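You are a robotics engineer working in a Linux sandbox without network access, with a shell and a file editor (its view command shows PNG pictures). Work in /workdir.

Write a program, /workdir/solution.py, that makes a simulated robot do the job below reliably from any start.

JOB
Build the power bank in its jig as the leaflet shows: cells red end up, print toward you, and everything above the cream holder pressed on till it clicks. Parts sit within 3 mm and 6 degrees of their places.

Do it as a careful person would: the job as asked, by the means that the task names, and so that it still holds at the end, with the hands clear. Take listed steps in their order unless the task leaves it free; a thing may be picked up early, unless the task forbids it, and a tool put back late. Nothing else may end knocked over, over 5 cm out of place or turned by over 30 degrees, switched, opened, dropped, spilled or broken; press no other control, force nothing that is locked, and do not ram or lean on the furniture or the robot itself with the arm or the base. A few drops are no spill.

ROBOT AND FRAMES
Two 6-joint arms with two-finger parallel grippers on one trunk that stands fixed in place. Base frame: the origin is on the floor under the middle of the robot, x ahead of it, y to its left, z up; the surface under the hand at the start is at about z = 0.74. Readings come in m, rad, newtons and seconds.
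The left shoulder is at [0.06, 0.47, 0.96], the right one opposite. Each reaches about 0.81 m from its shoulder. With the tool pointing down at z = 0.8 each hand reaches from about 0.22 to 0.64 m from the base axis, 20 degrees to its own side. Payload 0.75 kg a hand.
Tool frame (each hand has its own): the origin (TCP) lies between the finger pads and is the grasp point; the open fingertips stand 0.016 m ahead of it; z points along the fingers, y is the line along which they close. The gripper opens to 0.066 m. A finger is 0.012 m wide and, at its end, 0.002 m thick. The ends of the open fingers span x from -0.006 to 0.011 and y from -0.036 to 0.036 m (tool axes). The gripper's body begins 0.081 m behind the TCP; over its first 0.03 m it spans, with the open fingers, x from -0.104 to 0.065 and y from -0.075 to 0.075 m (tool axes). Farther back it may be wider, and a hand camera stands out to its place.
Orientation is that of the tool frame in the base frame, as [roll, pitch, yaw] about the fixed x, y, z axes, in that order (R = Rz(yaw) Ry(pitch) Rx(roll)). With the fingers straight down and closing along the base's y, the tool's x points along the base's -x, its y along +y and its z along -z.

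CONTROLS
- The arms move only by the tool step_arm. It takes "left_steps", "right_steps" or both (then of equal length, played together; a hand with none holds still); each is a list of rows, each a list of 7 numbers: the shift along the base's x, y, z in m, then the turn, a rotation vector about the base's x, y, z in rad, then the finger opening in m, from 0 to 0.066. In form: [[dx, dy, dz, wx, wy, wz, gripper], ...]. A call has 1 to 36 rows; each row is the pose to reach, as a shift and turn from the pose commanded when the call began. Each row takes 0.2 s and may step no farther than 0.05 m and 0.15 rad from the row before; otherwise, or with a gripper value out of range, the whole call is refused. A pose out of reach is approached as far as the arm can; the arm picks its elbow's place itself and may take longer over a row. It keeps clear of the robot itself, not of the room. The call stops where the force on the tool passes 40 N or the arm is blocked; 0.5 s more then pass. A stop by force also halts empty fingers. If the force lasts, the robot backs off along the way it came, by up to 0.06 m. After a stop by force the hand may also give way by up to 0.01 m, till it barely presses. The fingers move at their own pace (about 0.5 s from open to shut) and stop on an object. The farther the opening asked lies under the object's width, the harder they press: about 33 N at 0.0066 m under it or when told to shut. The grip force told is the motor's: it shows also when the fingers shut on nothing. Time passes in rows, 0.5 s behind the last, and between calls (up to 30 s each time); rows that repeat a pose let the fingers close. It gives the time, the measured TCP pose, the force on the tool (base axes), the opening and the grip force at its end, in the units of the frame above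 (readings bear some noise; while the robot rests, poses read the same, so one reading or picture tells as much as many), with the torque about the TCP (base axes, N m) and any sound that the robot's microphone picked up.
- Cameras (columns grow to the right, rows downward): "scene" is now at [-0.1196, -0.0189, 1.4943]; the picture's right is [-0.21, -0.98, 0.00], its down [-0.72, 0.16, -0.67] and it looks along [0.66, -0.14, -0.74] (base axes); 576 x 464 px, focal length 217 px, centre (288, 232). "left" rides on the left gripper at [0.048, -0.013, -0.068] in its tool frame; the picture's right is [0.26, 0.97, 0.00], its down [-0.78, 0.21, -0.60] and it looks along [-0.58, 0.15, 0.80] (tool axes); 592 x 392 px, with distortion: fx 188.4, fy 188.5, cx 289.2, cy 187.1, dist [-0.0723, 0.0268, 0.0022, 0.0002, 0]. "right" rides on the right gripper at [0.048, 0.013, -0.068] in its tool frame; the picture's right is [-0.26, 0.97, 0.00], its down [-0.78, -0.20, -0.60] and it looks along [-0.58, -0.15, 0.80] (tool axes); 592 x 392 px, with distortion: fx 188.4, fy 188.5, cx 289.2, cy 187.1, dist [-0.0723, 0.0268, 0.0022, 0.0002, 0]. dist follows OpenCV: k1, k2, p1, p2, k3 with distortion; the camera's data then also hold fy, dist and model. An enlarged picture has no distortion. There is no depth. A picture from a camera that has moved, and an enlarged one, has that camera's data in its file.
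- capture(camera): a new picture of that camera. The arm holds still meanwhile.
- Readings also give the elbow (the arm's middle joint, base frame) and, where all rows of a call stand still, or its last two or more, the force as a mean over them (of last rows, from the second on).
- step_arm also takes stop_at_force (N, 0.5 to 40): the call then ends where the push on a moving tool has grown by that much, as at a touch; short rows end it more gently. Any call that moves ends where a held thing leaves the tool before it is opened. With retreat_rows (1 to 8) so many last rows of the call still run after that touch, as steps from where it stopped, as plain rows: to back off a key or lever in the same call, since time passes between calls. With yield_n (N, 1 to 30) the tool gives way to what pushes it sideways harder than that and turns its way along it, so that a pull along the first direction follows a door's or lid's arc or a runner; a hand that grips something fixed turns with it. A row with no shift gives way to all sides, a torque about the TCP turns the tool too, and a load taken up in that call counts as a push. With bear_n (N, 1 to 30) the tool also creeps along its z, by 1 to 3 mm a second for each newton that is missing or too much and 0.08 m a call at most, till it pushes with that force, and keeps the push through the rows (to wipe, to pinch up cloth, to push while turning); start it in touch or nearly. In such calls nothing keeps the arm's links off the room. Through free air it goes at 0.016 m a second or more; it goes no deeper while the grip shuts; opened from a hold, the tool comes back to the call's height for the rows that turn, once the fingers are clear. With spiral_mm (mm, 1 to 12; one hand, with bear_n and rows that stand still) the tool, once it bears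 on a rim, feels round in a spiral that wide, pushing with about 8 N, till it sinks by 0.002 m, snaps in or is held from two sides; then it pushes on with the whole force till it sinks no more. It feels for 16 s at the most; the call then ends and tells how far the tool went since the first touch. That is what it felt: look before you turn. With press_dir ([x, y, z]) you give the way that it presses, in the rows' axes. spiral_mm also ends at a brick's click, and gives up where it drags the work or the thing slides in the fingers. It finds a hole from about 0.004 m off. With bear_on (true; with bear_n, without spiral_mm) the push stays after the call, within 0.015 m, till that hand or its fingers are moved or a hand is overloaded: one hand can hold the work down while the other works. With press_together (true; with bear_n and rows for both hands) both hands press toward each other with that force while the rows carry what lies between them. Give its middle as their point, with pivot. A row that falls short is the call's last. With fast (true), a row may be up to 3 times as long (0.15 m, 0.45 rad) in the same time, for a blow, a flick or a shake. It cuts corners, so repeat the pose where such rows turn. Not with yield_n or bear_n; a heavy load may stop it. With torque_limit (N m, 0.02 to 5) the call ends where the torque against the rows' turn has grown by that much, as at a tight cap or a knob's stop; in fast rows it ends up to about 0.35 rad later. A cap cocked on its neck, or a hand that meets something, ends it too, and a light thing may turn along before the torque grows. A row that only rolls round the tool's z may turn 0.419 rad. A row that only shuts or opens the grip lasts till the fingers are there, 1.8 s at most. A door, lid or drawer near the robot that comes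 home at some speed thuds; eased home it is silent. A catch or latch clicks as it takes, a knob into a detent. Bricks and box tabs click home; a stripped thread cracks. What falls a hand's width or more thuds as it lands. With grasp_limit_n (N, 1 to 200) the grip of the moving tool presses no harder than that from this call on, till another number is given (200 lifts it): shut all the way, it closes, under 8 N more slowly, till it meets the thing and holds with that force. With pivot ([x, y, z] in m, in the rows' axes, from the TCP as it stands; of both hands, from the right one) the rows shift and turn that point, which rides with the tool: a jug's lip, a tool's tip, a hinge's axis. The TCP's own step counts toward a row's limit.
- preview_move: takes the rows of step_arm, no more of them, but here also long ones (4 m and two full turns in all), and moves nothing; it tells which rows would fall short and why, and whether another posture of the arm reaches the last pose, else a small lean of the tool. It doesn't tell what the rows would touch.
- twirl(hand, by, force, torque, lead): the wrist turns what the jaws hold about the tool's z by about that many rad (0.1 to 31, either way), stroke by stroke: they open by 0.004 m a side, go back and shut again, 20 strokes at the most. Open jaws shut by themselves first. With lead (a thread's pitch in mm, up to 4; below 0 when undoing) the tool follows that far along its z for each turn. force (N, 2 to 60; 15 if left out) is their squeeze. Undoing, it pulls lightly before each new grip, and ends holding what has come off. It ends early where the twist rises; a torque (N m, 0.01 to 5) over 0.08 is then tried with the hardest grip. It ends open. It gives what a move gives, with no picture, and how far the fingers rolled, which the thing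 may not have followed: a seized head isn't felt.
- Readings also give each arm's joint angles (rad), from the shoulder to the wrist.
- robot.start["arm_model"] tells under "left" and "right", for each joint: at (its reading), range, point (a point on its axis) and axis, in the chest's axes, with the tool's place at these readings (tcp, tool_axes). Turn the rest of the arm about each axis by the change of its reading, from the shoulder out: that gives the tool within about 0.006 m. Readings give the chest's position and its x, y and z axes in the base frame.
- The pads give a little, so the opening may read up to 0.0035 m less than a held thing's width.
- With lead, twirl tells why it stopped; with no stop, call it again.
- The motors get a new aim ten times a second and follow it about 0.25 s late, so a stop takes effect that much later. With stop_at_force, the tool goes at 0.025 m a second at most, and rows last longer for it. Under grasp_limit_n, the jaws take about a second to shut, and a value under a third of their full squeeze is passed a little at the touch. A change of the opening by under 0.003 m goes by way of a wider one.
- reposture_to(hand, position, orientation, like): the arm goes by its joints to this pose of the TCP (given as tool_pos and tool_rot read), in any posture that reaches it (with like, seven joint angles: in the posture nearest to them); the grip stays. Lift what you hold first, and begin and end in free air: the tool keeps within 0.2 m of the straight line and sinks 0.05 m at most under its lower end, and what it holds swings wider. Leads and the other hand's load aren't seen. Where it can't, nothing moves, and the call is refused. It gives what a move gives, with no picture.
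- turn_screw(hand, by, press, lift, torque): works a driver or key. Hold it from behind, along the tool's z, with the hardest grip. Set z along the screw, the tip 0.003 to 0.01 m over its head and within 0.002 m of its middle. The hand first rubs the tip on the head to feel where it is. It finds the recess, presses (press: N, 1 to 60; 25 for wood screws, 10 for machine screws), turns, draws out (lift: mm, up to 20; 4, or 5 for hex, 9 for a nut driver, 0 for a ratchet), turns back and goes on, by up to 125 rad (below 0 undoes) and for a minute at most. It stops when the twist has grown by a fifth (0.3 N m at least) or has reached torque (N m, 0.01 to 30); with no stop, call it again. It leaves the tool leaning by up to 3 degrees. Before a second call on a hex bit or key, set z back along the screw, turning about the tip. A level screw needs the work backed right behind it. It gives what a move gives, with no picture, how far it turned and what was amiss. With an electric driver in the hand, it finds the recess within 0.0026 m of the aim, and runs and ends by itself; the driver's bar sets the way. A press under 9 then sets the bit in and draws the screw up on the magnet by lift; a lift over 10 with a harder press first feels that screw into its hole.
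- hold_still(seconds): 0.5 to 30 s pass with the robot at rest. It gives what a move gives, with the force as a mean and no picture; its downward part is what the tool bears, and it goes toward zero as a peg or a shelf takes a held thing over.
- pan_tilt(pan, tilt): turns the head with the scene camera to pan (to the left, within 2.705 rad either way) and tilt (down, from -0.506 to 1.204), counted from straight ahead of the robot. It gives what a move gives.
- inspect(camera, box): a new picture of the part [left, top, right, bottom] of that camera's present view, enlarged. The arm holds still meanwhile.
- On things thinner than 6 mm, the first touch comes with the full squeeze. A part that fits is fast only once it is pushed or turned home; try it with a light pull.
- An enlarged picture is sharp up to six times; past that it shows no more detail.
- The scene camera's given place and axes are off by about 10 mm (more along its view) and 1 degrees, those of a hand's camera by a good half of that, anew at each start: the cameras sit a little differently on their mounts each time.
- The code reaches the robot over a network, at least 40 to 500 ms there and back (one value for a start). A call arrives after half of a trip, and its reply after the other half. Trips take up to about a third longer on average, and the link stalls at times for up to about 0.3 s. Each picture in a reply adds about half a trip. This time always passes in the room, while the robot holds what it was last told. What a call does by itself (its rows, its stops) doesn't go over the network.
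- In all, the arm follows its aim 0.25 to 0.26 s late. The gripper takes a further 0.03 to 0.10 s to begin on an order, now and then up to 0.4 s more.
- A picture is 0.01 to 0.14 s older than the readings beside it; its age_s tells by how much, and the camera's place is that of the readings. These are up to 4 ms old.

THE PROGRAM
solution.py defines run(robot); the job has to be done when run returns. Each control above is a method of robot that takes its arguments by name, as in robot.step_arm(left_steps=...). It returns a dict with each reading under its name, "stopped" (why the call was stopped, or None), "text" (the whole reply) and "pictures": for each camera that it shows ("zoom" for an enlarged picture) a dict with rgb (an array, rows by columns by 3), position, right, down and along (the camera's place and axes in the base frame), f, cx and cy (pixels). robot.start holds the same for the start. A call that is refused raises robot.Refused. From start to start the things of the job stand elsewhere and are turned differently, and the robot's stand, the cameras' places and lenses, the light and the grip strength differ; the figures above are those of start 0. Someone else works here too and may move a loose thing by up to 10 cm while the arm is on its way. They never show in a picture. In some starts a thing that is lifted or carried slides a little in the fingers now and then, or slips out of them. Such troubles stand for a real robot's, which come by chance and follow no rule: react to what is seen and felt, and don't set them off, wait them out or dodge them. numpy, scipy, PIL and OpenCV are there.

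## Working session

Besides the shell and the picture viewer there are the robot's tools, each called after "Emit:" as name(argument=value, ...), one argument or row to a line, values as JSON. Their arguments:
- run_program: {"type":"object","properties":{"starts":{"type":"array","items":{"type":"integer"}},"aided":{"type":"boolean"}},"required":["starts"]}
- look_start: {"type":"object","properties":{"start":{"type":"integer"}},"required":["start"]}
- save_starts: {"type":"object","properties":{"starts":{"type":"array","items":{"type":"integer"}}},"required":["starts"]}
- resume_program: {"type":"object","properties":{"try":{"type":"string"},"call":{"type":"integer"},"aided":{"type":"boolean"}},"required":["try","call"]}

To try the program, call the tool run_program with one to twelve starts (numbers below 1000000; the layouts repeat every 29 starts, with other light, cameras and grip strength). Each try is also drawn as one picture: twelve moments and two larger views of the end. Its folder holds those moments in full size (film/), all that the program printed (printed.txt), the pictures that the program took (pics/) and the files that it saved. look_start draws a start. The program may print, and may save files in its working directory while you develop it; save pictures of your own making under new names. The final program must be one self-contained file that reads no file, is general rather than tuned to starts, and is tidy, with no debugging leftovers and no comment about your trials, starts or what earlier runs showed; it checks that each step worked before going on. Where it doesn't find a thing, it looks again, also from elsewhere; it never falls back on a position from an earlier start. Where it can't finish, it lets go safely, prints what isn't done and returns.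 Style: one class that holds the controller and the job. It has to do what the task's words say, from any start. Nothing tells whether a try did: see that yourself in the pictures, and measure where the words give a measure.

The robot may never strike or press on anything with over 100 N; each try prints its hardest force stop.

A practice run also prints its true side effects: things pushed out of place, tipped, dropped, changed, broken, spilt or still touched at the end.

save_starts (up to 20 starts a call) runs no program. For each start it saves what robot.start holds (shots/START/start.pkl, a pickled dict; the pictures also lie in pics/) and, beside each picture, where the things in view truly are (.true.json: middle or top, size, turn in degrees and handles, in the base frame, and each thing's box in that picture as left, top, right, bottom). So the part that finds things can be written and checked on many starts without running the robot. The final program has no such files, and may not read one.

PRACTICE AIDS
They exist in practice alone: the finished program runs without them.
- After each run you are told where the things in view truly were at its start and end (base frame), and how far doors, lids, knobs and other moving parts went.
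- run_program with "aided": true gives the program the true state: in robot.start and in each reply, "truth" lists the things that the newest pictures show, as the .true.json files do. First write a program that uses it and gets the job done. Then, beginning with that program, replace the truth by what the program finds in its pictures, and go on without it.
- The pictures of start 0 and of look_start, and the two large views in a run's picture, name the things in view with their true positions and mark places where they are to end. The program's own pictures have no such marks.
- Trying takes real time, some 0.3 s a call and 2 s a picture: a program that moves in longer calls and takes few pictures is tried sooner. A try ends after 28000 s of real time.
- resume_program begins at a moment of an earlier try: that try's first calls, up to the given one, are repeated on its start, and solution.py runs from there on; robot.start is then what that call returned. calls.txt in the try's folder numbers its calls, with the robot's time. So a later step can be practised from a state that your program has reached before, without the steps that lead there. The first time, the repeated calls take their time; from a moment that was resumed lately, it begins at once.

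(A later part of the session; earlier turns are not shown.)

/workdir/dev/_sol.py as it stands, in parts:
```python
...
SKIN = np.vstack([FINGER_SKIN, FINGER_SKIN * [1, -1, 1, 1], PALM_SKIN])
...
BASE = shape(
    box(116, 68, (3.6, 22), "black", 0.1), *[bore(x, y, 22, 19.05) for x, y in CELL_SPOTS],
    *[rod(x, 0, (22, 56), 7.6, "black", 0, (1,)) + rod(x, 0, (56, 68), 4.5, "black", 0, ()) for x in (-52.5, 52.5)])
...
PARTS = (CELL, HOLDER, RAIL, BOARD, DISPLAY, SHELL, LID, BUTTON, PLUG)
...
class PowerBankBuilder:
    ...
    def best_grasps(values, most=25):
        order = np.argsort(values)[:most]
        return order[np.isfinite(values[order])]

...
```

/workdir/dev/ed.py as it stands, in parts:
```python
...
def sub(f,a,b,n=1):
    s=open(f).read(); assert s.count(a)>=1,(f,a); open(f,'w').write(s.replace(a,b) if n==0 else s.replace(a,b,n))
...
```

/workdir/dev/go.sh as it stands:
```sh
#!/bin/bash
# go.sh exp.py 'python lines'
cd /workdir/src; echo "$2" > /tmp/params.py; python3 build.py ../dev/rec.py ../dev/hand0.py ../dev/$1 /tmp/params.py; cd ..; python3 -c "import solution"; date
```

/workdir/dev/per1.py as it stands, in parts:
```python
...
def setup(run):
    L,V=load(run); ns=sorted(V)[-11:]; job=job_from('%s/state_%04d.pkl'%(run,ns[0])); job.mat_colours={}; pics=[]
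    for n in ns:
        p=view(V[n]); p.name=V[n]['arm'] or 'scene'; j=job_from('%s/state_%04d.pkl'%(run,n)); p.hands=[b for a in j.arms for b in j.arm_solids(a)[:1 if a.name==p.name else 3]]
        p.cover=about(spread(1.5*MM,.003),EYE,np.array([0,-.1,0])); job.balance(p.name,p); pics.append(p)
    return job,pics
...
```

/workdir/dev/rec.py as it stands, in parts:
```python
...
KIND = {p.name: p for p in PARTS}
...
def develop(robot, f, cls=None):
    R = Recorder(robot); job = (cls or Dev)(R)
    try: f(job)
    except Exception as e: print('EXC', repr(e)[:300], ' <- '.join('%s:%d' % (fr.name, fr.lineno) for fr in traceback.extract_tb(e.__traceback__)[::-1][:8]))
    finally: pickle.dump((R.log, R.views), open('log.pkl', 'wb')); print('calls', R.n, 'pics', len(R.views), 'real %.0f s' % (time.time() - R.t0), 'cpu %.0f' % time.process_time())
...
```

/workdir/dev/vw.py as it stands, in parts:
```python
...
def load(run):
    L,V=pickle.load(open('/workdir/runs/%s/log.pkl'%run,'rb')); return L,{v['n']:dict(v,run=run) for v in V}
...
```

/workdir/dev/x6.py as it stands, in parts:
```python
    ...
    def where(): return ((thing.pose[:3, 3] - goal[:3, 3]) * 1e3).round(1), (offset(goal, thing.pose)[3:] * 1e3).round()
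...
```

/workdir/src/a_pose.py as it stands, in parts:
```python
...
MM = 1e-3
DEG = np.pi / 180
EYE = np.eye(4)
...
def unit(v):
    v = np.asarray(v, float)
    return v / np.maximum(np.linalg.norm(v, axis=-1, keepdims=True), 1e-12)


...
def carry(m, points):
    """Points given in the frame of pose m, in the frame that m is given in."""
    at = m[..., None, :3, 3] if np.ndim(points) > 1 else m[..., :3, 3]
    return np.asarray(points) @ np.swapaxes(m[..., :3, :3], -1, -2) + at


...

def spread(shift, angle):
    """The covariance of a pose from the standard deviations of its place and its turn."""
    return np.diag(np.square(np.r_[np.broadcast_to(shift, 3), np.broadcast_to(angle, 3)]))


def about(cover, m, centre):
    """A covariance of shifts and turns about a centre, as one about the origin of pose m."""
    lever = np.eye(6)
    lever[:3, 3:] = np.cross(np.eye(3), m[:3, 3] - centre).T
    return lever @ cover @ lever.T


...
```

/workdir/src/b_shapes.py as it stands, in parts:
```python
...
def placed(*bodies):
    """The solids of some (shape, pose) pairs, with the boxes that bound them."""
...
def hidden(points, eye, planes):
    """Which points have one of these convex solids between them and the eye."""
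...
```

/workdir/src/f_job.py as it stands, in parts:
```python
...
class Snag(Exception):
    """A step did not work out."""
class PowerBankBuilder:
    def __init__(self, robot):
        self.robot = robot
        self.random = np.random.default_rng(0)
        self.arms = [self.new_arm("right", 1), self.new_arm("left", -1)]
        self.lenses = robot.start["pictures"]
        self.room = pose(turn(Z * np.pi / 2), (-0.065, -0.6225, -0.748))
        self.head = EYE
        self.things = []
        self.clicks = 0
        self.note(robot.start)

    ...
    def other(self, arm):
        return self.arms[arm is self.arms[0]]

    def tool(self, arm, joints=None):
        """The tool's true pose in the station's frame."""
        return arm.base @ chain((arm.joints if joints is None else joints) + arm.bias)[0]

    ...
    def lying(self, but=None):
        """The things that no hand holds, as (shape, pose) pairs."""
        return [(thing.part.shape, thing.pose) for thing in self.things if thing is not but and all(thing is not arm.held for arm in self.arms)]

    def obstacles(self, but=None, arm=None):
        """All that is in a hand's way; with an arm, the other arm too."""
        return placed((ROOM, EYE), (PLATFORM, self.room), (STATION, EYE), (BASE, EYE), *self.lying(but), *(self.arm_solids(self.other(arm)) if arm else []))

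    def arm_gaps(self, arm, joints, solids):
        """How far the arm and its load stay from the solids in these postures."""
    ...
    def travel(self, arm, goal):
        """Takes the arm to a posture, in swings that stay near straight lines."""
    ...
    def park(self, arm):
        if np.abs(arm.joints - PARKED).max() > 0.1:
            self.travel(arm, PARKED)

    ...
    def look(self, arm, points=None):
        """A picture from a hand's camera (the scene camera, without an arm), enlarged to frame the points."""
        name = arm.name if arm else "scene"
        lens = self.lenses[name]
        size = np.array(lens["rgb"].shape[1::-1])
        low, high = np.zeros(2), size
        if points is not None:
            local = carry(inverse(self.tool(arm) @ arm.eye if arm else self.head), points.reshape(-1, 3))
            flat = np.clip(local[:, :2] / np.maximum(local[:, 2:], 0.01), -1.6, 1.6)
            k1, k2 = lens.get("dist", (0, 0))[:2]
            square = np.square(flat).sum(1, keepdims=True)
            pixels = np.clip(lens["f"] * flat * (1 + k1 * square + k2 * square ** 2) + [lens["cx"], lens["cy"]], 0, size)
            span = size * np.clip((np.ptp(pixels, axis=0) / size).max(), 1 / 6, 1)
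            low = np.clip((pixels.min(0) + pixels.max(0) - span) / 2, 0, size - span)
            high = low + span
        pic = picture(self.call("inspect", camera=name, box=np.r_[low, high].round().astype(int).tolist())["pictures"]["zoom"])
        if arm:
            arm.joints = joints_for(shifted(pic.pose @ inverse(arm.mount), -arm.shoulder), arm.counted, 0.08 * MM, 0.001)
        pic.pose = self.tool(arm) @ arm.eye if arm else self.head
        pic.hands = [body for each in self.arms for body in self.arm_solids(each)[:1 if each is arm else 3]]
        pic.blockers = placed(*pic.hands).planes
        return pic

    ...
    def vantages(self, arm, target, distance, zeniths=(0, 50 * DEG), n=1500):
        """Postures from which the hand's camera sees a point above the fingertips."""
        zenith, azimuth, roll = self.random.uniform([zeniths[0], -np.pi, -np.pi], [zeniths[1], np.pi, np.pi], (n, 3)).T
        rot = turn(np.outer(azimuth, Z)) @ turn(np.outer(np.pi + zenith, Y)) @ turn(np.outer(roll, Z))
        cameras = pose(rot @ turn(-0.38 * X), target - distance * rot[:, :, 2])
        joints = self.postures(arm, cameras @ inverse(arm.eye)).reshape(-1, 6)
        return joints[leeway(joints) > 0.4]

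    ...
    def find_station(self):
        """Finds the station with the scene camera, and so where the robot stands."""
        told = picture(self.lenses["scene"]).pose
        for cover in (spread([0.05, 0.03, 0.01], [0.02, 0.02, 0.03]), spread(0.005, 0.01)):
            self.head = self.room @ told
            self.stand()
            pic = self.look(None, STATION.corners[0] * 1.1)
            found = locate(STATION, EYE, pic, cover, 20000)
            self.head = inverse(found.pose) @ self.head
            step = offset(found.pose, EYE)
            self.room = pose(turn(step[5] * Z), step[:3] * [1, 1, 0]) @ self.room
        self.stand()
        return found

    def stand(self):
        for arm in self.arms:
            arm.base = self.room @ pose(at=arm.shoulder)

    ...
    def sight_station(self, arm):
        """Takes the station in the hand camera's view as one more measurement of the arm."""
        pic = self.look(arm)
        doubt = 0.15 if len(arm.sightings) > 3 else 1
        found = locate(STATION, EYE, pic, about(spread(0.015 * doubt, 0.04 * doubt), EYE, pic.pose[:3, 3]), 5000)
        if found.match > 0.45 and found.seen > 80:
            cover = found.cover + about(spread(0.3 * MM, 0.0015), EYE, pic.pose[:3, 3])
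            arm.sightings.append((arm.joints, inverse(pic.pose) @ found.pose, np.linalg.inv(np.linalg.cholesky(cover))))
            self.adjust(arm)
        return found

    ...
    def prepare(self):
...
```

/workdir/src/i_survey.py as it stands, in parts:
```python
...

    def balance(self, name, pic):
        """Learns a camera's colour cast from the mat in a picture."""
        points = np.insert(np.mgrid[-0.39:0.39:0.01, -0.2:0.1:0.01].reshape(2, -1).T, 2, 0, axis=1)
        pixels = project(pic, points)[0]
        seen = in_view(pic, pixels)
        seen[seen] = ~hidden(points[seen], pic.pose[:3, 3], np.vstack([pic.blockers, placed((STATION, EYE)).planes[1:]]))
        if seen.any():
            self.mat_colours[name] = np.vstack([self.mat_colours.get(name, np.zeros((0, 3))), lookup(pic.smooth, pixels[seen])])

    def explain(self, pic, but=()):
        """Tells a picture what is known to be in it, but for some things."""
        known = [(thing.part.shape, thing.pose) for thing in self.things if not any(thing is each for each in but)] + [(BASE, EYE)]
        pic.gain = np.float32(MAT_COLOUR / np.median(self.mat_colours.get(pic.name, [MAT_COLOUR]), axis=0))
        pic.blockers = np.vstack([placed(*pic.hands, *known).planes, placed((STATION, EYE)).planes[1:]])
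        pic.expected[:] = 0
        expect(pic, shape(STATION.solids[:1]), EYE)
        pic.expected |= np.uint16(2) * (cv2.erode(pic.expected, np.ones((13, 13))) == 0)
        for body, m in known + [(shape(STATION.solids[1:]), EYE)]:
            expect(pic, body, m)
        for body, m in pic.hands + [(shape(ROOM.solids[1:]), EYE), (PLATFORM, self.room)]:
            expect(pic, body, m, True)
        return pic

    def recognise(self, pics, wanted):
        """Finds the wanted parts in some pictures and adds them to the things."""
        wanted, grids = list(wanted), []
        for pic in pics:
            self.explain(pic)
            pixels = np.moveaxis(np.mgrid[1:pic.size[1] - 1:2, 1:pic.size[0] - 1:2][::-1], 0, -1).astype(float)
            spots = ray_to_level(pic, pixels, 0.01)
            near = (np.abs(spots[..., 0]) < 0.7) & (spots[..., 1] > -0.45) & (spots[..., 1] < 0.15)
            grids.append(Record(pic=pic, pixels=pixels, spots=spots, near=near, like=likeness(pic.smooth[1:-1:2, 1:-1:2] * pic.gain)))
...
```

```bash
cd /workdir/dev; cat per1.py vw.py sv.py ed.py; cat ../src/build.py; ls ../runs | tail -30; ls ../runs/025_start0 | head -80 | tr '\n' ' '; du -sh ../runs; df -h /workdir | tail -1
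```

```text
from sv import *
import time,io,contextlib
ALL=[p for p in PARTS for _ in p.seats]
def setup(run):
    L,V=load(run); ns=sorted(V)[-11:]; job=job_from('%s/state_%04d.pkl'%(run,ns[0])); job.mat_colours={}; pics=[]
    for n in ns:
        p=view(V[n]); p.name=V[n]['arm'] or 'scene'; j=job_from('%s/state_%04d.pkl'%(run,n)); p.hands=[b for a in j.arms for b in j.arm_solids(a)[:1 if a.name==p.name else 3]]
        p.cover=about(spread(1.5*MM,.003),EYE,np.array([0,-.1,0])); job.balance(p.name,p); pics.append(p)
    return job,pics
def check(job,run):
    out=[]
    for t in truths(run,49):
        c=carry(to_station(run),t['centre']); same=[o for o in job.things if o.part.name==NAMES[t['name']]]
        d=[np.linalg.norm(carry(o.pose,o.part.middle)-c) for o in same]
        if not d or min(d)>.02: out.append('MISS %s'%NAMES[t['name']]); continue
        o=same[np.argmin(d)]; tilt=np.arccos(o.pose[2,2])/DEG; yaw=np.arctan2(o.pose[1,0],o.pose[0,0])/DEG-90; per=360/len(o.part.turns); dy=(yaw-t['yaw']+per/2)%per-per/2
        if min(d)>.004 or abs(tilt-t['tilt'])>6 or (abs(dy)>6 and per>20): out.append('%s d%.0f tilt %.0f/%d dyaw %.0f s%.2f'%(o.part.name,min(d)*1e3,tilt,t['tilt'],dy,o.score))
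    return out
if __name__=='__main__':
  for s in map(int,sys.argv[2:]):
    run='025_start%d'%s; job,pics=setup(run); t0=time.time(); buf=io.StringIO()
    with contextlib.redirect_stdout(buf): left=job.recognise(pics[:3],ALL)
    if 'v' in sys.argv[1]: print(buf.getvalue())
    print(s,'%.0f s'%(time.time()-t0),'left',[p.name for p in left],check(job,run),'min score %.2f'%min(t.score for t in job.things))
    ims=[]
    for p in pics[:3]: p.blockers=p.blockers[:0]; ims.append(draw(p,*[(t.part.shape,t.pose) for t in job.things]))
    cv2.imwrite('/workdir/pics/s%d.png'%s,np.hstack(ims))
from sol import *
import pickle
from tile import tile
np.set_printoptions(linewidth=220,suppress=True,precision=2)
KIND={p.name:p for p in PARTS}
def load(run):
    L,V=pickle.load(open('/workdir/runs/%s/log.pkl'%run,'rb')); return L,{v['n']:dict(v,run=run) for v in V}
def view(v):
    rgb=cv2.imread('/workdir/runs/%s/v%04d.png'%(v['run'],v['n']))[...,::-1]; m=v['pose']
    p=picture(dict(rgb=rgb,f=v['f'],cx=v['centre'][0],cy=v['centre'][1],right=m[:3,0],down=m[:3,1],along=m[:3,2],position=m[:3,3])); p.blockers=v['blockers']; return p
def draw(pic,*bodies,gamma=1.0,scale=1):
    im=(255*(pic.rgb[...,::-1]/255.)**gamma).astype(np.uint8); im=cv2.resize(im,None,fx=scale,fy=scale,interpolation=cv2.INTER_CUBIC)
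    cols=[(0,255,255),(255,0,255),(0,255,0),(255,255,0),(0,128,255)]
    for k,(b,m) in enumerate(bodies):
        o=outline(b,m,pic)
        for p,n in zip(o.pixels,o.normals):
            t=np.array([n[1],-n[0]])*1.5; p=(p+.5)*scale-.5
            cv2.line(im,tuple(((p-t)*16).astype(int)),tuple(((p+t)*16).astype(int)),cols[k%5],1,cv2.LINE_AA,4)
    return im
def job_from(path):
    job=PowerBankBuilder.__new__(PowerBankBuilder); job.__dict__.update(pickle.load(open('/workdir/runs/'+path,'rb')))
    for t in job.things: t.part=KIND[t.part]
    return job
from vw import *
NAMES={'teal battery cell':'cell','cream cell holder':'holder','red contact rail':'rail','green charge board':'board','white charge display':'display','grey case shell':'shell','black case lid':'lid','orange button cap':'button','white dust plug':'plug'}
def truths(run,upto=10**9):
    """true things in the base frame, as first told"""
    L,V=load(run); T=[]
    for e in L:
        for t in e.get('truth',[]) if e['n']<=upto else []:
            if t['name'] in NAMES and not any(o['name']==t['name'] and np.linalg.norm(np.subtract(o['centre'],t['centre']))<.004 for o in T): T.append(dict(t,n=e['n']))
    return T
def to_station(run):
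    y=0.035 if run.endswith('start9') else -0.065
    return pose(turn(Z*np.pi/2),(y,-0.6225,-0.748))
import os
os.chdir('/workdir/src')
def sub(f,a,b,n=1):
    s=open(f).read(); assert s.count(a)>=1,(f,a); open(f,'w').write(s.replace(a,b) if n==0 else s.replace(a,b,n))
def between(f,a,b,new):
    s=open(f).read(); i=s.index(a); j=s.index(b,i+1) if b else len(s); open(f,'w').write(s[:i]+new+s[j:])
import sys,glob
def source(extra=()):
    out=''
    for f in sorted(glob.glob('/workdir/src/[a-z]_*.py'))+list(extra):
        t=open(f).read().rstrip('\n')+'\n'
        out+=('' if not out else '\n' if t.startswith('    ') else '\n\n')+t
    return out
if __name__=='__main__':
    open('/workdir/solution.py','w').write(source(sys.argv[1:]))
007_start0
008_start0
008_start2
008_start7
009_start0
010_start0
011_start0
012_start0
013_start0
014_start0
015_start0
016_start0
017_start0
018_start0
019_start0
020_start0
021_start0
022_start0
023_start0
024_start0
025_start0
025_start1
025_start2
025_start3
025_start4
025_start5
025_start6
025_start7
025_start8
025_start9
calls.txt film film.png log.pkl pics printed.txt solution.py state_0003.pkl state_0004.pkl state_0006.pkl state_0008.pkl state_0010.pkl state_0012.pkl state_0014.pkl state_0016.pkl state_0018.pkl state_0020.pkl state_0022.pkl state_0024.pkl state_0027.pkl state_0029.pkl state_0031.pkl state_0033.pkl state_0035.pkl state_0037.pkl state_0039.pkl state_0041.pkl state_0043.pkl state_0045.pkl state_0047.pkl state_0048.pkl state_0049.pkl state_0051.pkl state_0053.pkl state_0055.pkl state_0057.pkl state_0060.pkl state_0062.pkl state_0064.pkl state_0066.pkl v0003.png v0004.png v0006.png v0008.png v0010.png v0012.png v0014.png v0016.png v0018.png v0020.png v0022.png v0024.png v0027.png v0029.png v0031.png v0033.png v0035.png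 v0037.png v0039.png v0041.png v0043.png v0045.png v0047.png v0048.png v0049.png v0051.png v0053.png v0055.png v0057.png v0060.png v0062.png v0064.png v0066.png 1.2G	../runs
/dev/vda        252G  2.7G   79G   4% /
```

```bash
cd /workdir/dev; export OMP_NUM_THREADS=1; sed -i 's/left=job.recognise(pics\[:3\],ALL)/left=job.recognise(pics if "h" in sys.argv[1] else pics[:3],ALL)/' per1.py; (python3 per1.py h 0 1 2 3 4 > /tmp/a.txt 2>&1 &) ; python3 per1.py h 5 6 7 8 9; sleep 5; cat /tmp/a.txt
python3 - <<'E'
from per1 import *
job,pics=setup('025_start1')
ims=[p.rgb[...,::-1] for p in pics[3:]]
cv2.imwrite('/workdir/pics/a.png',np.vstack([np.hstack(ims[0:3]),np.hstack(ims[3:6]),np.hstack(ims[6:8]+[ims[0]*0])]))
E
```

```text
5 9 s left [] ['holder d4 tilt 0/0 dyaw 0 s1.58', 'rail d6 tilt 93/90 dyaw -1 s1.40', 'MISS display', 'button d3 tilt 91/0 dyaw -2 s1.14'] min score 0.86
6 9 s left [] ['cell d6 tilt 3/0 dyaw -5 s1.34', 'rail d1 tilt 98/90 dyaw 0 s1.47', 'MISS display'] min score 0.85
7 10 s left [] [] min score 0.90
8 16 s left ['display', 'shell'] ['MISS display', 'MISS shell', 'plug d3 tilt 8/0 dyaw 1 s1.21'] min score 0.90
9 11 s left [] ['MISS display', 'shell d5 tilt 0/0 dyaw -0 s1.21'] min score 0.92
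0 9 s left [] ['MISS display', 'MISS shell'] min score 0.87
1 10 s left ['board'] ['cell d4 tilt 1/0 dyaw 3 s1.22', 'rail d2 tilt 10/0 dyaw -0 s1.43', 'MISS board', 'MISS display', 'shell d2 tilt 0/0 dyaw 180 s1.25'] min score 0.87
2 12 s left ['button'] ['cell d4 tilt 90/90 dyaw 0 s1.59', 'display d3 tilt 38/0 dyaw 171 s0.86', 'shell d4 tilt 0/0 dyaw 180 s1.23', 'MISS button'] min score 0.86
3 12 s left ['display'] ['MISS display', 'shell d2 tilt 0/0 dyaw 180 s1.22'] min score 1.11
4 12 s left [] ['rail d0 tilt 84/90 dyaw 0 s1.42', 'display d1 tilt 10/0 dyaw -2 s1.34'] min score 1.05
```

View /workdir/pics/a.png

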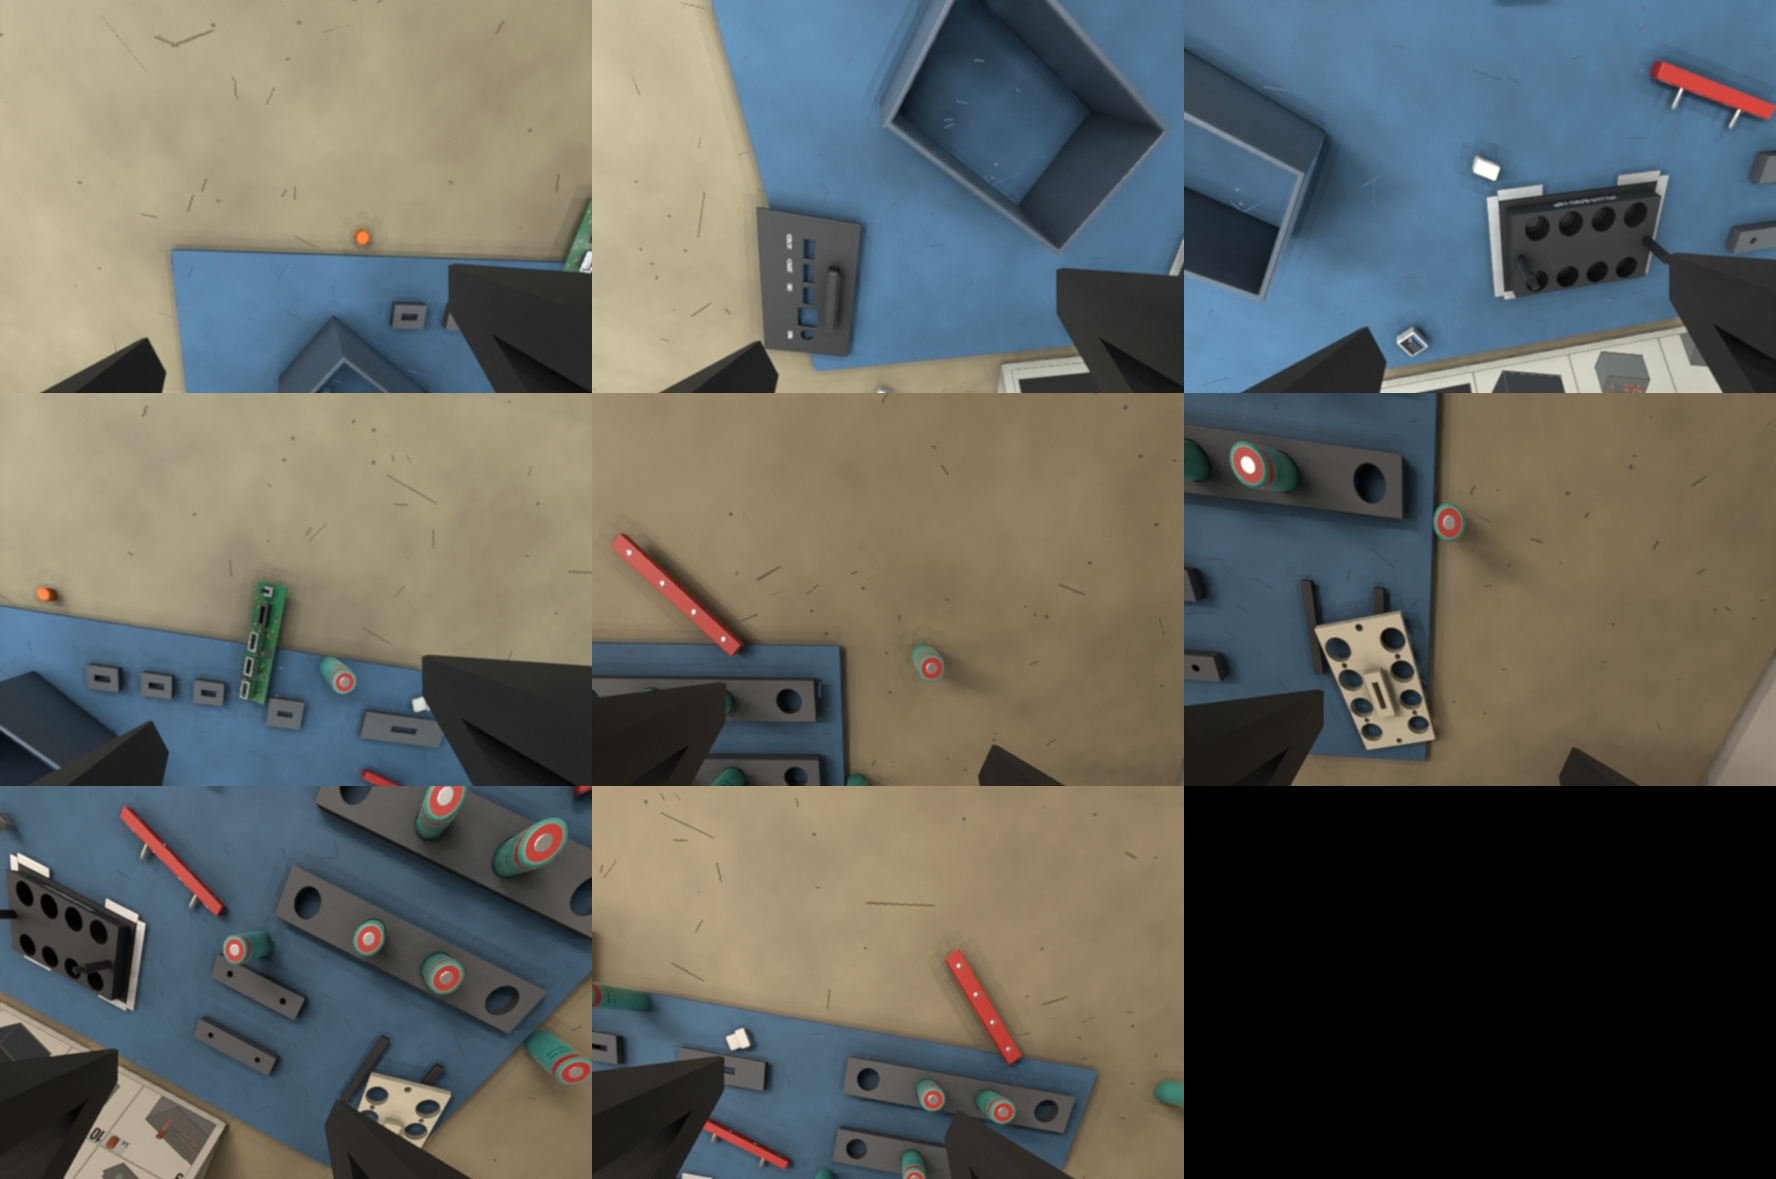

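```bash
cd /workdir/dev; export OMP_NUM_THREADS=1; python3 - <<'E'
from ed import *
sub('f_job.py',"        self.things = []\n","        self.things = []\n        self.mat_colours = {}\n")
sub('f_job.py',"        pic.blockers = placed(*pic.hands).planes\n        return pic","        pic.name, pic.blockers = name, placed(*pic.hands).planes\n        return pic")
sub('f_job.py',"        if found.match > 0.45 and found.seen > 80:\n","        if found.match > 0.45 and found.seen > 80:\n            self.balance(pic)\n")
sub('f_job.py',"        self.stand()\n        return found\n","        self.stand()\n        pic.pose = self.head\n        self.balance(pic)\n        return found\n")
sub('i_survey.py',"def balance(self, name, pic):","def balance(self, pic):")
sub('i_survey.py',"self.mat_colours[name] = np.vstack([self.mat_colours.get(name, np.zeros((0, 3))), lookup","self.mat_colours[pic.name] = np.vstack([self.mat_colours.get(pic.name, np.zeros((0, 3))), lookup")
sub('i_survey.py',"        pic.expected[:] = 0\n","        pic.cover = about(spread(1.5 * MM, 0.003), EYE, -0.1 * Y)\n        pic.expected[:] = 0\n")
sub('i_survey.py',"    def recognise(",'''    def overview(self):
        """Pictures of the whole table from the scene camera."""
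        for arm in self.arms:
            self.park(arm)
        middle = (self.arms[0].home[0, 3] + self.arms[1].home[0, 3]) / 2
        return [self.look(None, box_corners((middle + x, -0.13, 0.01), (0.2, 0.27, 0.02))) for x in (-0.34, 0, 0.34)]

    def peer(self, points, facing=Z, but=None):
        """A near picture of some points, if may be from the side that they face, by a hand that stays high over the table."""
        middle, options = points.mean(0), []
        hiders = placed(*self.lying(but), (BASE, EYE)).planes
        for arm in self.arms:
            joints = np.vstack([self.vantages(arm, middle, distance, (0, 65 * DEG), 700) for distance in (0.19, 0.23, 0.28, 0.35)])
            tools = self.tool(arm, joints)
            eyes = (tools @ arm.eye)[:, :3, 3]
            costs = 12 * np.linalg.norm(eyes - middle, axis=1) - 5 * unit(eyes - middle) @ facing + 0.2 * np.abs(joints - arm.joints).sum(1)
            best = self.best_grasps(np.where(carry(tools, SKIN[::4, :3])[..., 2].min(1) > 0.105, costs, np.inf), 60)
            best = best[self.arm_gaps(arm, joints[best], self.obstacles()) > 0.015] if len(best) else best
            options += [(costs[i] + 4 * hidden(points, eyes[i], hiders).mean(), arm, joints[i]) for i in best]
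        if not options:
            raise Snag("no camera gets near enough")
        _, arm, joints = min(options, key=lambda option: option[0])
        self.park(self.other(arm))
        self.travel(arm, joints)
        return self.look(arm, points)

    def recognise(''')
sub('a_pose.py',"def spread(",'''def box_corners(middle, half):
    return np.asarray(middle) + np.asarray(half) * (2 * np.mgrid[:2, :2, :2].reshape(3, -1).T - 1)


def spread(''')
E
sed -i 's/job.balance(p.name,p)/job.balance(p)/' per1.py
cat > x8.py <<'E'
NAMES={'teal battery cell':'cell','cream cell holder':'holder','red contact rail':'rail','green charge board':'board','white charge display':'display','grey case shell':'shell','black case lid':'lid','orange button cap':'button','white dust plug':'plug'}
def exp(job):
    import io, contextlib
    job.prepare()
    pics = job.overview()
    with contextlib.redirect_stdout(io.StringIO()): job.recognise(pics, [p for p in PARTS for _ in p.seats])
    T = []
    for e in job.robot.log[-3:]:
        for t in e.get('truth', []):
            if t['name'] in NAMES and not any(o['name'] == t['name'] and np.linalg.norm(np.subtract(o['centre'], t['centre'])) < .004 for o in T): T.append(t)
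    tags = []
    for t in T:
        name = NAMES[t['name']]; c = carry(job.room, np.array(t['centre'])); r = KIND[name].size.max() * 0.6 + 0.012
        if name in ('display', 'board') or (name in WANT and not any(x[0] == name for x in tags)):
            for facing in [Z] + [unit([np.cos(a), np.sin(a), 0.5]) for a in ((-0.5, -2.6) if name in ('display', 'board') + WANT[:2] else ())]:
                try: job.peer(box_corners(c, [r, r, 0.01]), facing); tags.append((name, job.robot.n, t))
                except Snag as e: print(name, e)
    pickle.dump(tags, open('tags.pkl', 'wb'))
def run(robot): develop(robot, exp)
E
./go.sh x8.py "WANT=('plug','shell','lid','button','rail')"
```

```text
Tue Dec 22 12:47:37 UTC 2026
```

Emit:
run_program(
  starts=[0,1,3,6,8],
  aided=true,
)

```text
start 0: the program ran to its end; ended at 119 s after 82 calls; force stops 0; side effects: none; picture: runs/026_start0/film.png
truly, at the start (base frame, m): teal battery cell middle [0.448, 0.295, 0.78], turned 90.0 degrees; teal battery cell middle [0.448, 0.243, 0.78], turned 130.0 degrees; teal battery cell middle [0.448, 0.191, 0.78], turned 170.0 degrees; teal battery cell middle [0.374, 0.163, 0.772], turned 9.0 degrees; teal battery cell middle [0.546, 0.315, 0.78], turned -15.0 degrees; teal battery cell middle [0.513, 0.243, 0.78], turned -70.0 degrees; teal battery cell middle [0.513, 0.191, 0.78], turned -30.0 degrees; teal battery cell middle [0.513, 0.139, 0.78], turned 10.0 degrees; cream cell holder middle [0.653, 0.305, 0.762], turned 123.0 degrees; red contact rail middle [0.599, 0.088, 0.76], turned -146.0 degrees; red contact rail middle [0.41, 0.046, 0.754], turned 97.0 degrees; green charge board middle [0.5, 0.022, 0.76], turned -90.0 degrees; white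 charge display middle [0.501, -0.138, 0.756], turned 88.0 degrees; grey case shell middle [0.594, -0.244, 0.792], turned 44.0 degrees; black case lid middle [0.376, -0.318, 0.755], turned 83.0 degrees; orange button cap middle [0.453, -0.2, 0.755], turned -141.0 degrees
truly, at the end (base frame, m): teal battery cell middle [0.448, 0.295, 0.78], turned 90.0 degrees; teal battery cell middle [0.448, 0.243, 0.78], turned 130.0 degrees; teal battery cell middle [0.448, 0.191, 0.78], turned 170.0 degrees; teal battery cell middle [0.374, 0.163, 0.772], turned 9.0 degrees; teal battery cell middle [0.546, 0.315, 0.78], turned -15.0 degrees; teal battery cell middle [0.513, 0.243, 0.78], turned -70.0 degrees; teal battery cell middle [0.513, 0.191, 0.78], turned -30.0 degrees; teal battery cell middle [0.513, 0.139, 0.78], turned 10.0 degrees; cream cell holder middle [0.653, 0.305, 0.762], turned 123.0 degrees; red contact rail middle [0.599, 0.088, 0.76], turned -146.0 degrees; red contact rail middle [0.41, 0.046, 0.754], turned 97.0 degrees; green charge board middle [0.5, 0.022, 0.76], turned -90.0 degrees; white charge display middle [0.501, -0.138, 0.756], turned 88.0 degrees; grey case shell middle [0.594, -0.244, 0.792], turned 44.0 degrees; black case lid middle [0.376, -0.318, 0.755], turned 83.0 degrees; orange button cap middle [0.453, -0.2, 0.755], turned -141.0 degrees
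0.71 [-0.048 -0.625 -0.748]
right 0.96 8 0.54
left 0.96 8 0.53
calls 82 pics 37 real 98 s cpu 14

start 1: the program ran to its end; ended at 136 s after 79 calls; force stops 0; side effects: none; picture: runs/026_start1/film.png
truly, at the start (base frame, m): teal battery cell middle [0.415, 0.4, 0.772], turned -140.0 degrees; teal battery cell middle [0.448, 0.243, 0.78], turned 130.0 degrees; teal battery cell middle [0.448, 0.191, 0.78], turned 170.0 degrees; teal battery cell middle [0.417, -0.076, 0.78], turned -45.0 degrees; teal battery cell middle [0.527, 0.346, 0.772], turned 31.0 degrees; teal battery cell middle [0.513, 0.243, 0.78], turned -70.0 degrees; teal battery cell middle [0.513, 0.191, 0.78], turned -30.0 degrees; teal battery cell middle [0.553, 0.113, 0.78], turned 40.0 degrees; cream cell holder middle [0.65, 0.296, 0.763], turned -165.0 degrees; red contact rail middle [0.376, 0.223, 0.75], turned 45.0 degrees; red contact rail middle [0.535, 0.025, 0.754], turned -108.0 degrees; green charge board middle [0.407, -0.142, 0.759], turned 176.0 degrees; white charge display middle [0.692, -0.215, 0.756], turned -153.0 degrees; grey case shell middle [0.524, -0.305, 0.792], turned 53.0 degrees; black case lid middle [0.638, -0.45, 0.759], turned -14.0 degrees; orange button cap middle [0.394, -0.314, 0.747], turned 145.0 degrees
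truly, at the end (base frame, m): teal battery cell middle [0.415, 0.4, 0.772], turned -140.0 degrees; teal battery cell middle [0.448, 0.243, 0.78], turned 130.0 degrees; teal battery cell middle [0.448, 0.191, 0.78], turned 170.0 degrees; teal battery cell middle [0.417, -0.076, 0.78], turned -45.0 degrees; teal battery cell middle [0.527, 0.346, 0.772], turned 31.0 degrees; teal battery cell middle [0.513, 0.243, 0.78], turned -70.0 degrees; teal battery cell middle [0.513, 0.191, 0.78], turned -30.0 degrees; teal battery cell middle [0.553, 0.113, 0.78], turned 40.0 degrees; cream cell holder middle [0.65, 0.296, 0.763], turned -165.0 degrees; red contact rail middle [0.376, 0.223, 0.75], turned 45.0 degrees; red contact rail middle [0.535, 0.025, 0.754], turned -108.0 degrees; green charge board middle [0.407, -0.142, 0.759], turned 176.0 degrees; white charge display middle [0.692, -0.215, 0.756], turned -153.0 degrees; grey case shell middle [0.524, -0.305, 0.792], turned 53.0 degrees; black case lid middle [0.638, -0.45, 0.759], turned -14.0 degrees; orange button cap middle [0.394, -0.314, 0.747], turned 145.0 degrees
0.7 [-0.069 -0.625 -0.748]
right 0.95 8 0.61
left 0.88 8 0.52
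calls 79 pics 37 real 115 s cpu 18

start 3: the program ran to its end; ended at 129 s after 77 calls; force stops 0; side effects: none; picture: runs/026_start3/film.png
truly, at the start (base frame, m): teal battery cell middle [0.491, 0.349, 0.772], turned 113.0 degrees; teal battery cell middle [0.448, 0.243, 0.78], turned 130.0 degrees; teal battery cell middle [0.385, 0.272, 0.772], turned 67.0 degrees; teal battery cell middle [0.362, 0.106, 0.772], turned -93.0 degrees; teal battery cell middle [0.549, 0.263, 0.78], turned 97.0 degrees; teal battery cell middle [0.513, 0.243, 0.78], turned -70.0 degrees; teal battery cell middle [0.513, 0.191, 0.78], turned -30.0 degrees; teal battery cell middle [0.534, 0.093, 0.78], turned -49.0 degrees; cream cell holder middle [0.608, 0.27, 0.763], turned -90.0 degrees; red contact rail middle [0.706, -0.143, 0.754], turned -73.0 degrees; red contact rail middle [0.513, -0.003, 0.754], turned 99.0 degrees; green charge board middle [0.384, -0.081, 0.753], turned -179.0 degrees; white charge display middle [0.535, -0.376, 0.756], turned 94.0 degrees; grey case shell middle [0.546, -0.214, 0.792], turned 28.0 degrees; black case lid middle [0.533, -0.494, 0.756], turned -89.0 degrees; orange button cap middle [0.377, -0.17, 0.747], turned -121.0 degrees
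truly, at the end (base frame, m): teal battery cell middle [0.491, 0.349, 0.772], turned 113.0 degrees; teal battery cell middle [0.448, 0.243, 0.78], turned 130.0 degrees; teal battery cell middle [0.385, 0.272, 0.772], turned 67.0 degrees; teal battery cell middle [0.362, 0.106, 0.772], turned -93.0 degrees; teal battery cell middle [0.549, 0.263, 0.78], turned 97.0 degrees; teal battery cell middle [0.513, 0.243, 0.78], turned -70.0 degrees; teal battery cell middle [0.513, 0.191, 0.78], turned -30.0 degrees; teal battery cell middle [0.534, 0.093, 0.78], turned -49.0 degrees; cream cell holder middle [0.608, 0.27, 0.763], turned -90.0 degrees; red contact rail middle [0.706, -0.143, 0.754], turned -73.0 degrees; red contact rail middle [0.513, -0.003, 0.754], turned 99.0 degrees; green charge board middle [0.384, -0.081, 0.753], turned -179.0 degrees; white charge display middle [0.535, -0.376, 0.756], turned 94.0 degrees; grey case shell middle [0.546, -0.214, 0.792], turned 28.0 degrees; black case lid middle [0.533, -0.494, 0.756], turned -89.0 degrees; orange button cap middle [0.377, -0.17, 0.747], turned -121.0 degrees
0.7 [-0.067 -0.622 -0.748]
right 0.95 8 0.52
left 0.93 8 0.53
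calls 77 pics 37 real 108 s cpu 15

start 6: the program ran to its end; ended at 123 s after 78 calls; force stops 0; side effects: none; picture: runs/026_start6/film.png
truly, at the start (base frame, m): teal battery cell middle [0.582, 0.378, 0.772], turned 7.0 degrees; teal battery cell middle [0.448, 0.243, 0.78], turned 130.0 degrees; teal battery cell middle [0.448, 0.191, 0.78], turned 170.0 degrees; teal battery cell middle [0.329, 0.13, 0.772], turned -180.0 degrees; teal battery cell middle [0.694, 0.284, 0.78], turned 103.0 degrees; teal battery cell middle [0.513, 0.243, 0.78], turned -70.0 degrees; teal battery cell middle [0.513, 0.191, 0.78], turned -30.0 degrees; teal battery cell middle [0.556, 0.123, 0.78], turned -125.0 degrees; cream cell holder middle [0.608, 0.27, 0.763], turned -90.0 degrees; red contact rail middle [0.509, -0.099, 0.754], turned -68.0 degrees; red contact rail middle [0.616, 0.032, 0.754], turned 9.0 degrees; green charge board middle [0.375, 0.034, 0.752], turned 101.0 degrees; white charge display middle [0.517, -0.23, 0.756], turned -14.0 degrees; grey case shell middle [0.636, -0.186, 0.792], turned -173.0 degrees; black case lid middle [0.49, -0.493, 0.757], turned -62.0 degrees; orange button cap middle [0.302, -0.177, 0.747], turned 102.0 degrees
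truly, at the end (base frame, m): teal battery cell middle [0.582, 0.378, 0.772], turned 7.0 degrees; teal battery cell middle [0.448, 0.243, 0.78], turned 130.0 degrees; teal battery cell middle [0.448, 0.191, 0.78], turned 170.0 degrees; teal battery cell middle [0.329, 0.13, 0.772], turned -180.0 degrees; teal battery cell middle [0.694, 0.284, 0.78], turned 103.0 degrees; teal battery cell middle [0.513, 0.243, 0.78], turned -70.0 degrees; teal battery cell middle [0.513, 0.191, 0.78], turned -30.0 degrees; teal battery cell middle [0.556, 0.123, 0.78], turned -125.0 degrees; cream cell holder middle [0.608, 0.27, 0.763], turned -90.0 degrees; red contact rail middle [0.509, -0.099, 0.754], turned -68.0 degrees; red contact rail middle [0.616, 0.032, 0.754], turned 9.0 degrees; green charge board middle [0.375, 0.034, 0.752], turned 101.0 degrees; white charge display middle [0.517, -0.23, 0.756], turned -14.0 degrees; grey case shell middle [0.636, -0.186, 0.792], turned -173.0 degrees; black case lid middle [0.49, -0.493, 0.757], turned -62.0 degrees; orange button cap middle [0.302, -0.177, 0.747], turned 102.0 degrees
0.72 [-0.071 -0.62  -0.748]
right 0.96 8 0.57
left 0.81 8 0.46
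calls 78 pics 37 real 107 s cpu 17

start 8: the program ran to its end; ended at 149 s after 84 calls; force stops 0; side effects: none; picture: runs/026_start8/film.png
truly, at the start (base frame, m): teal battery cell middle [0.462, 0.325, 0.78], turned -146.0 degrees; teal battery cell middle [0.375, 0.272, 0.749], turned 90.0 degrees; teal battery cell middle [0.358, 0.191, 0.772], turned 56.0 degrees; teal battery cell middle [0.388, 0.123, 0.772], turned 136.0 degrees; teal battery cell middle [0.672, 0.295, 0.78], turned -104.0 degrees; teal battery cell middle [0.513, 0.243, 0.78], turned -70.0 degrees; teal battery cell middle [0.669, 0.171, 0.78], turned 128.0 degrees; teal battery cell middle [0.513, 0.139, 0.78], turned 10.0 degrees; cream cell holder middle [0.608, 0.27, 0.763], turned -90.0 degrees; red contact rail middle [0.37, 0.03, 0.75], turned 102.0 degrees; red contact rail middle [0.513, 0.051, 0.754], turned -72.0 degrees; green charge board middle [0.387, -0.092, 0.751], turned -70.0 degrees; white charge display middle [0.603, -0.284, 0.756], turned 105.0 degrees; grey case shell middle [0.371, -0.269, 0.788], turned -84.0 degrees; black case lid middle [0.547, -0.496, 0.756], turned 132.0 degrees; white dust plug middle [0.303, -0.404, 0.75], turned 76.0 degrees
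truly, at the end (base frame, m): teal battery cell middle [0.462, 0.325, 0.78], turned -146.0 degrees; teal battery cell middle [0.375, 0.272, 0.749], turned 90.0 degrees; teal battery cell middle [0.358, 0.191, 0.772], turned 56.0 degrees; teal battery cell middle [0.388, 0.123, 0.772], turned 136.0 degrees; teal battery cell middle [0.672, 0.295, 0.78], turned -104.0 degrees; teal battery cell middle [0.513, 0.243, 0.78], turned -70.0 degrees; teal battery cell middle [0.669, 0.171, 0.78], turned 128.0 degrees; teal battery cell middle [0.513, 0.139, 0.78], turned 10.0 degrees; cream cell holder middle [0.608, 0.27, 0.763], turned -90.0 degrees; red contact rail middle [0.37, 0.03, 0.75], turned 102.0 degrees; red contact rail middle [0.513, 0.051, 0.754], turned -72.0 degrees; green charge board middle [0.387, -0.092, 0.751], turned -70.0 degrees; white charge display middle [0.603, -0.284, 0.756], turned 105.0 degrees; grey case shell middle [0.327, -0.255, 0.784], turned -104.0 degrees; black case lid middle [0.547, -0.496, 0.756], turned 132.0 degrees; orange button cap middle [0.68, -0.235, 0.755], turned 30.0 degrees
0.67 [-0.064 -0.613 -0.748]
right 0.95 8 0.57
left 0.93 8 0.58
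calls 84 pics 40 real 121 s cpu 18
```

```bash
cd /workdir/dev; export OMP_NUM_THREADS=1; cat tile.py met.py; cat > sh1.py <<'E'
from sv import *
def tags(s): return pickle.load(open('/workdir/runs/026_start%d/tags.pkl'%s,'rb'))
if __name__=='__main__':
    rows=[]; half=int(sys.argv[2])
    for s in (0,1,3,6,8):
        ims=[]
        for name,n,t in tags(s):
            if name in sys.argv[1].split(','):
                im=cv2.imread('/workdir/runs/026_start%d/v%04d.png'%(s,n)); im=im[max(196-half,0):196+half,max(296-half,0):296+half]; print(s,name,n,t['tilt'],t['yaw'],t['size'],t['foot_top_z']); ims.append(cv2.resize(im,(380,380),interpolation=cv2.INTER_CUBIC))
        rows.append(np.vstack((ims+[np.zeros((380,380,3),np.uint8)]*3)[:3]))
    cv2.imwrite('/workdir/pics/a.png',np.hstack(rows))
E
rm ../pics/a.png; python3 sh1.py display 120
```

```text
import cv2,numpy as np,sys,glob
def tile(I,cols,out,g=1.0):
    h=max(i.shape[0] for i in I); w=max(i.shape[1] for i in I)
    I=[cv2.copyMakeBorder(i,0,h-i.shape[0],0,w-i.shape[1],0) for i in I]
    while len(I)%cols: I.append(np.zeros_like(I[0]))
    M=np.vstack([np.hstack(I[k:k+cols]) for k in range(0,len(I),cols)])
    cv2.imwrite(out,(255*(M/255.)**g).astype(np.uint8))
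if __name__=='__main__':
    run,cols,g,rot=sys.argv[1],int(sys.argv[2]),float(sys.argv[3]),int(sys.argv[4]); I=[]
    for n in sys.argv[5:]:
        f=glob.glob('/workdir/runs/%s/pics/%03d_*.png'%(run,int(n)))[0]; i=cv2.imread(f)
        if rot: i=i[::-1,::-1].copy()
        cv2.putText(i,n,(4,16),0,.55,(0,255,255),1); I.append(i)
    tile(I,cols,'/workdir/pics/a.png',g)
from vw import *
def refine(build,P,obs,fixed=(),sd=1.0,cover=None,iters=4,slack=1.2*MM,quiet=False):
    """obs: list of [pic, pose]; each pose is free. P: dict of params (mm)."""
    P=dict(P); P0=dict(P); names=[k for k in P if k not in fixed]; cover=spread(5*MM,.08) if cover is None else cover; anchors=[o[1] for o in obs]
    for it in range(iters):
        body=build(**P); H=np.eye(len(names))/sd**2; g=np.array([P0[k]-P[k] for k in names])/sd**2; ms=[]
        alts=[]
        for k in names:
            for d in (.01,-.01):
                b=build(**{**P,k:P[k]+d})
                if len(b.edges)==len(body.edges): alts.append((b,d)); break
        for o,a in zip(obs,anchors):
            pic=o[0]; f=fit(body,o[1],pic,cover,slack,a); o[1]=m=f.seems; ms.append(f.match); seen=outline(body,m,pic)
            if len(seen.index)<6: continue
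            px=max((slack if it<2 else slack/2)*.5*pic.f/np.median(seen.depth),1.5)
            miss,sure=nearest_edges(*edge_candidates(pic,seen,int(2*px+2)),np.zeros(len(seen.index)),px)
            w=sure/(1+(miss/px)**2)**2/(.5**2+(.05*MM*pic.f/seen.depth)**2)
            eye=carry(inverse(m),pic.pose[:3,3])
            def sh(b,mm): return ((project(pic,carry(mm,edge_points(b,eye)[0][seen.index]))[0]-seen.pixels)*seen.normals).sum(1)
            A=np.array([sh(b,m)/d for b,d in alts]).T; B=np.array([sh(body,nudged(m,e*1e-5))/1e-5 for e in np.eye(6)]).T
            pr=np.linalg.inv(cover); BB=np.linalg.inv(B.T@(B*w[:,None])+pr); AB=A.T@(B*w[:,None])
            H+=A.T@(A*w[:,None])-AB@BB@AB.T; g+=A.T@(w*miss)-AB@BB@(B.T@(w*miss)+pr@offset(m,a))
        s=np.linalg.solve(H,g)
        for k,d in zip(names,s): P[k]+=d
    sdv=np.sqrt(np.diag(np.linalg.inv(H)))
    if not quiet: print(' '.join('%s=%.2f(%.2f)'%(k,P[k],e) for k,e in zip(names,sdv)),'match',np.round(ms,2))
    return P
def thing_obs(run,n,index,V=None):
    """picture n with the pose that the job believed just before it"""
    V=V or load(run)[1]; job=job_from('%s/state_%04d.pkl'%(run,n)); return [view(V[n]),job.things[index].pose],job
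0 display 62 0 88.0 [0.02, 0.018, 0.016] [0.748, 0.763]
0 display 65 0 88.0 [0.02, 0.018, 0.016] [0.748, 0.763]
0 display 69 0 88.0 [0.02, 0.018, 0.016] [0.748, 0.763]
1 display 62 0 -153.0 [0.02, 0.018, 0.016] [0.748, 0.763]
1 display 66 0 -153.0 [0.02, 0.018, 0.016] [0.748, 0.763]
1 display 68 0 -153.0 [0.02, 0.018, 0.016] [0.748, 0.763]
3 display 61 0 94.0 [0.02, 0.018, 0.016] [0.748, 0.763]
3 display 63 0 94.0 [0.02, 0.018, 0.016] [0.748, 0.763]
3 display 66 0 94.0 [0.02, 0.018, 0.016] [0.748, 0.763]
6 display 61 0 -14.0 [0.02, 0.018, 0.016] [0.748, 0.763]
6 display 63 0 -14.0 [0.02, 0.018, 0.016] [0.748, 0.763]
6 display 66 0 -14.0 [0.02, 0.018, 0.016] [0.748, 0.763]
8 display 62 0 105.0 [0.02, 0.018, 0.016] [0.748, 0.763]
8 display 64 0 105.0 [0.02, 0.018, 0.016] [0.748, 0.763]
8 display 66 0 105.0 [0.02, 0.018, 0.016] [0.748, 0.763]
```

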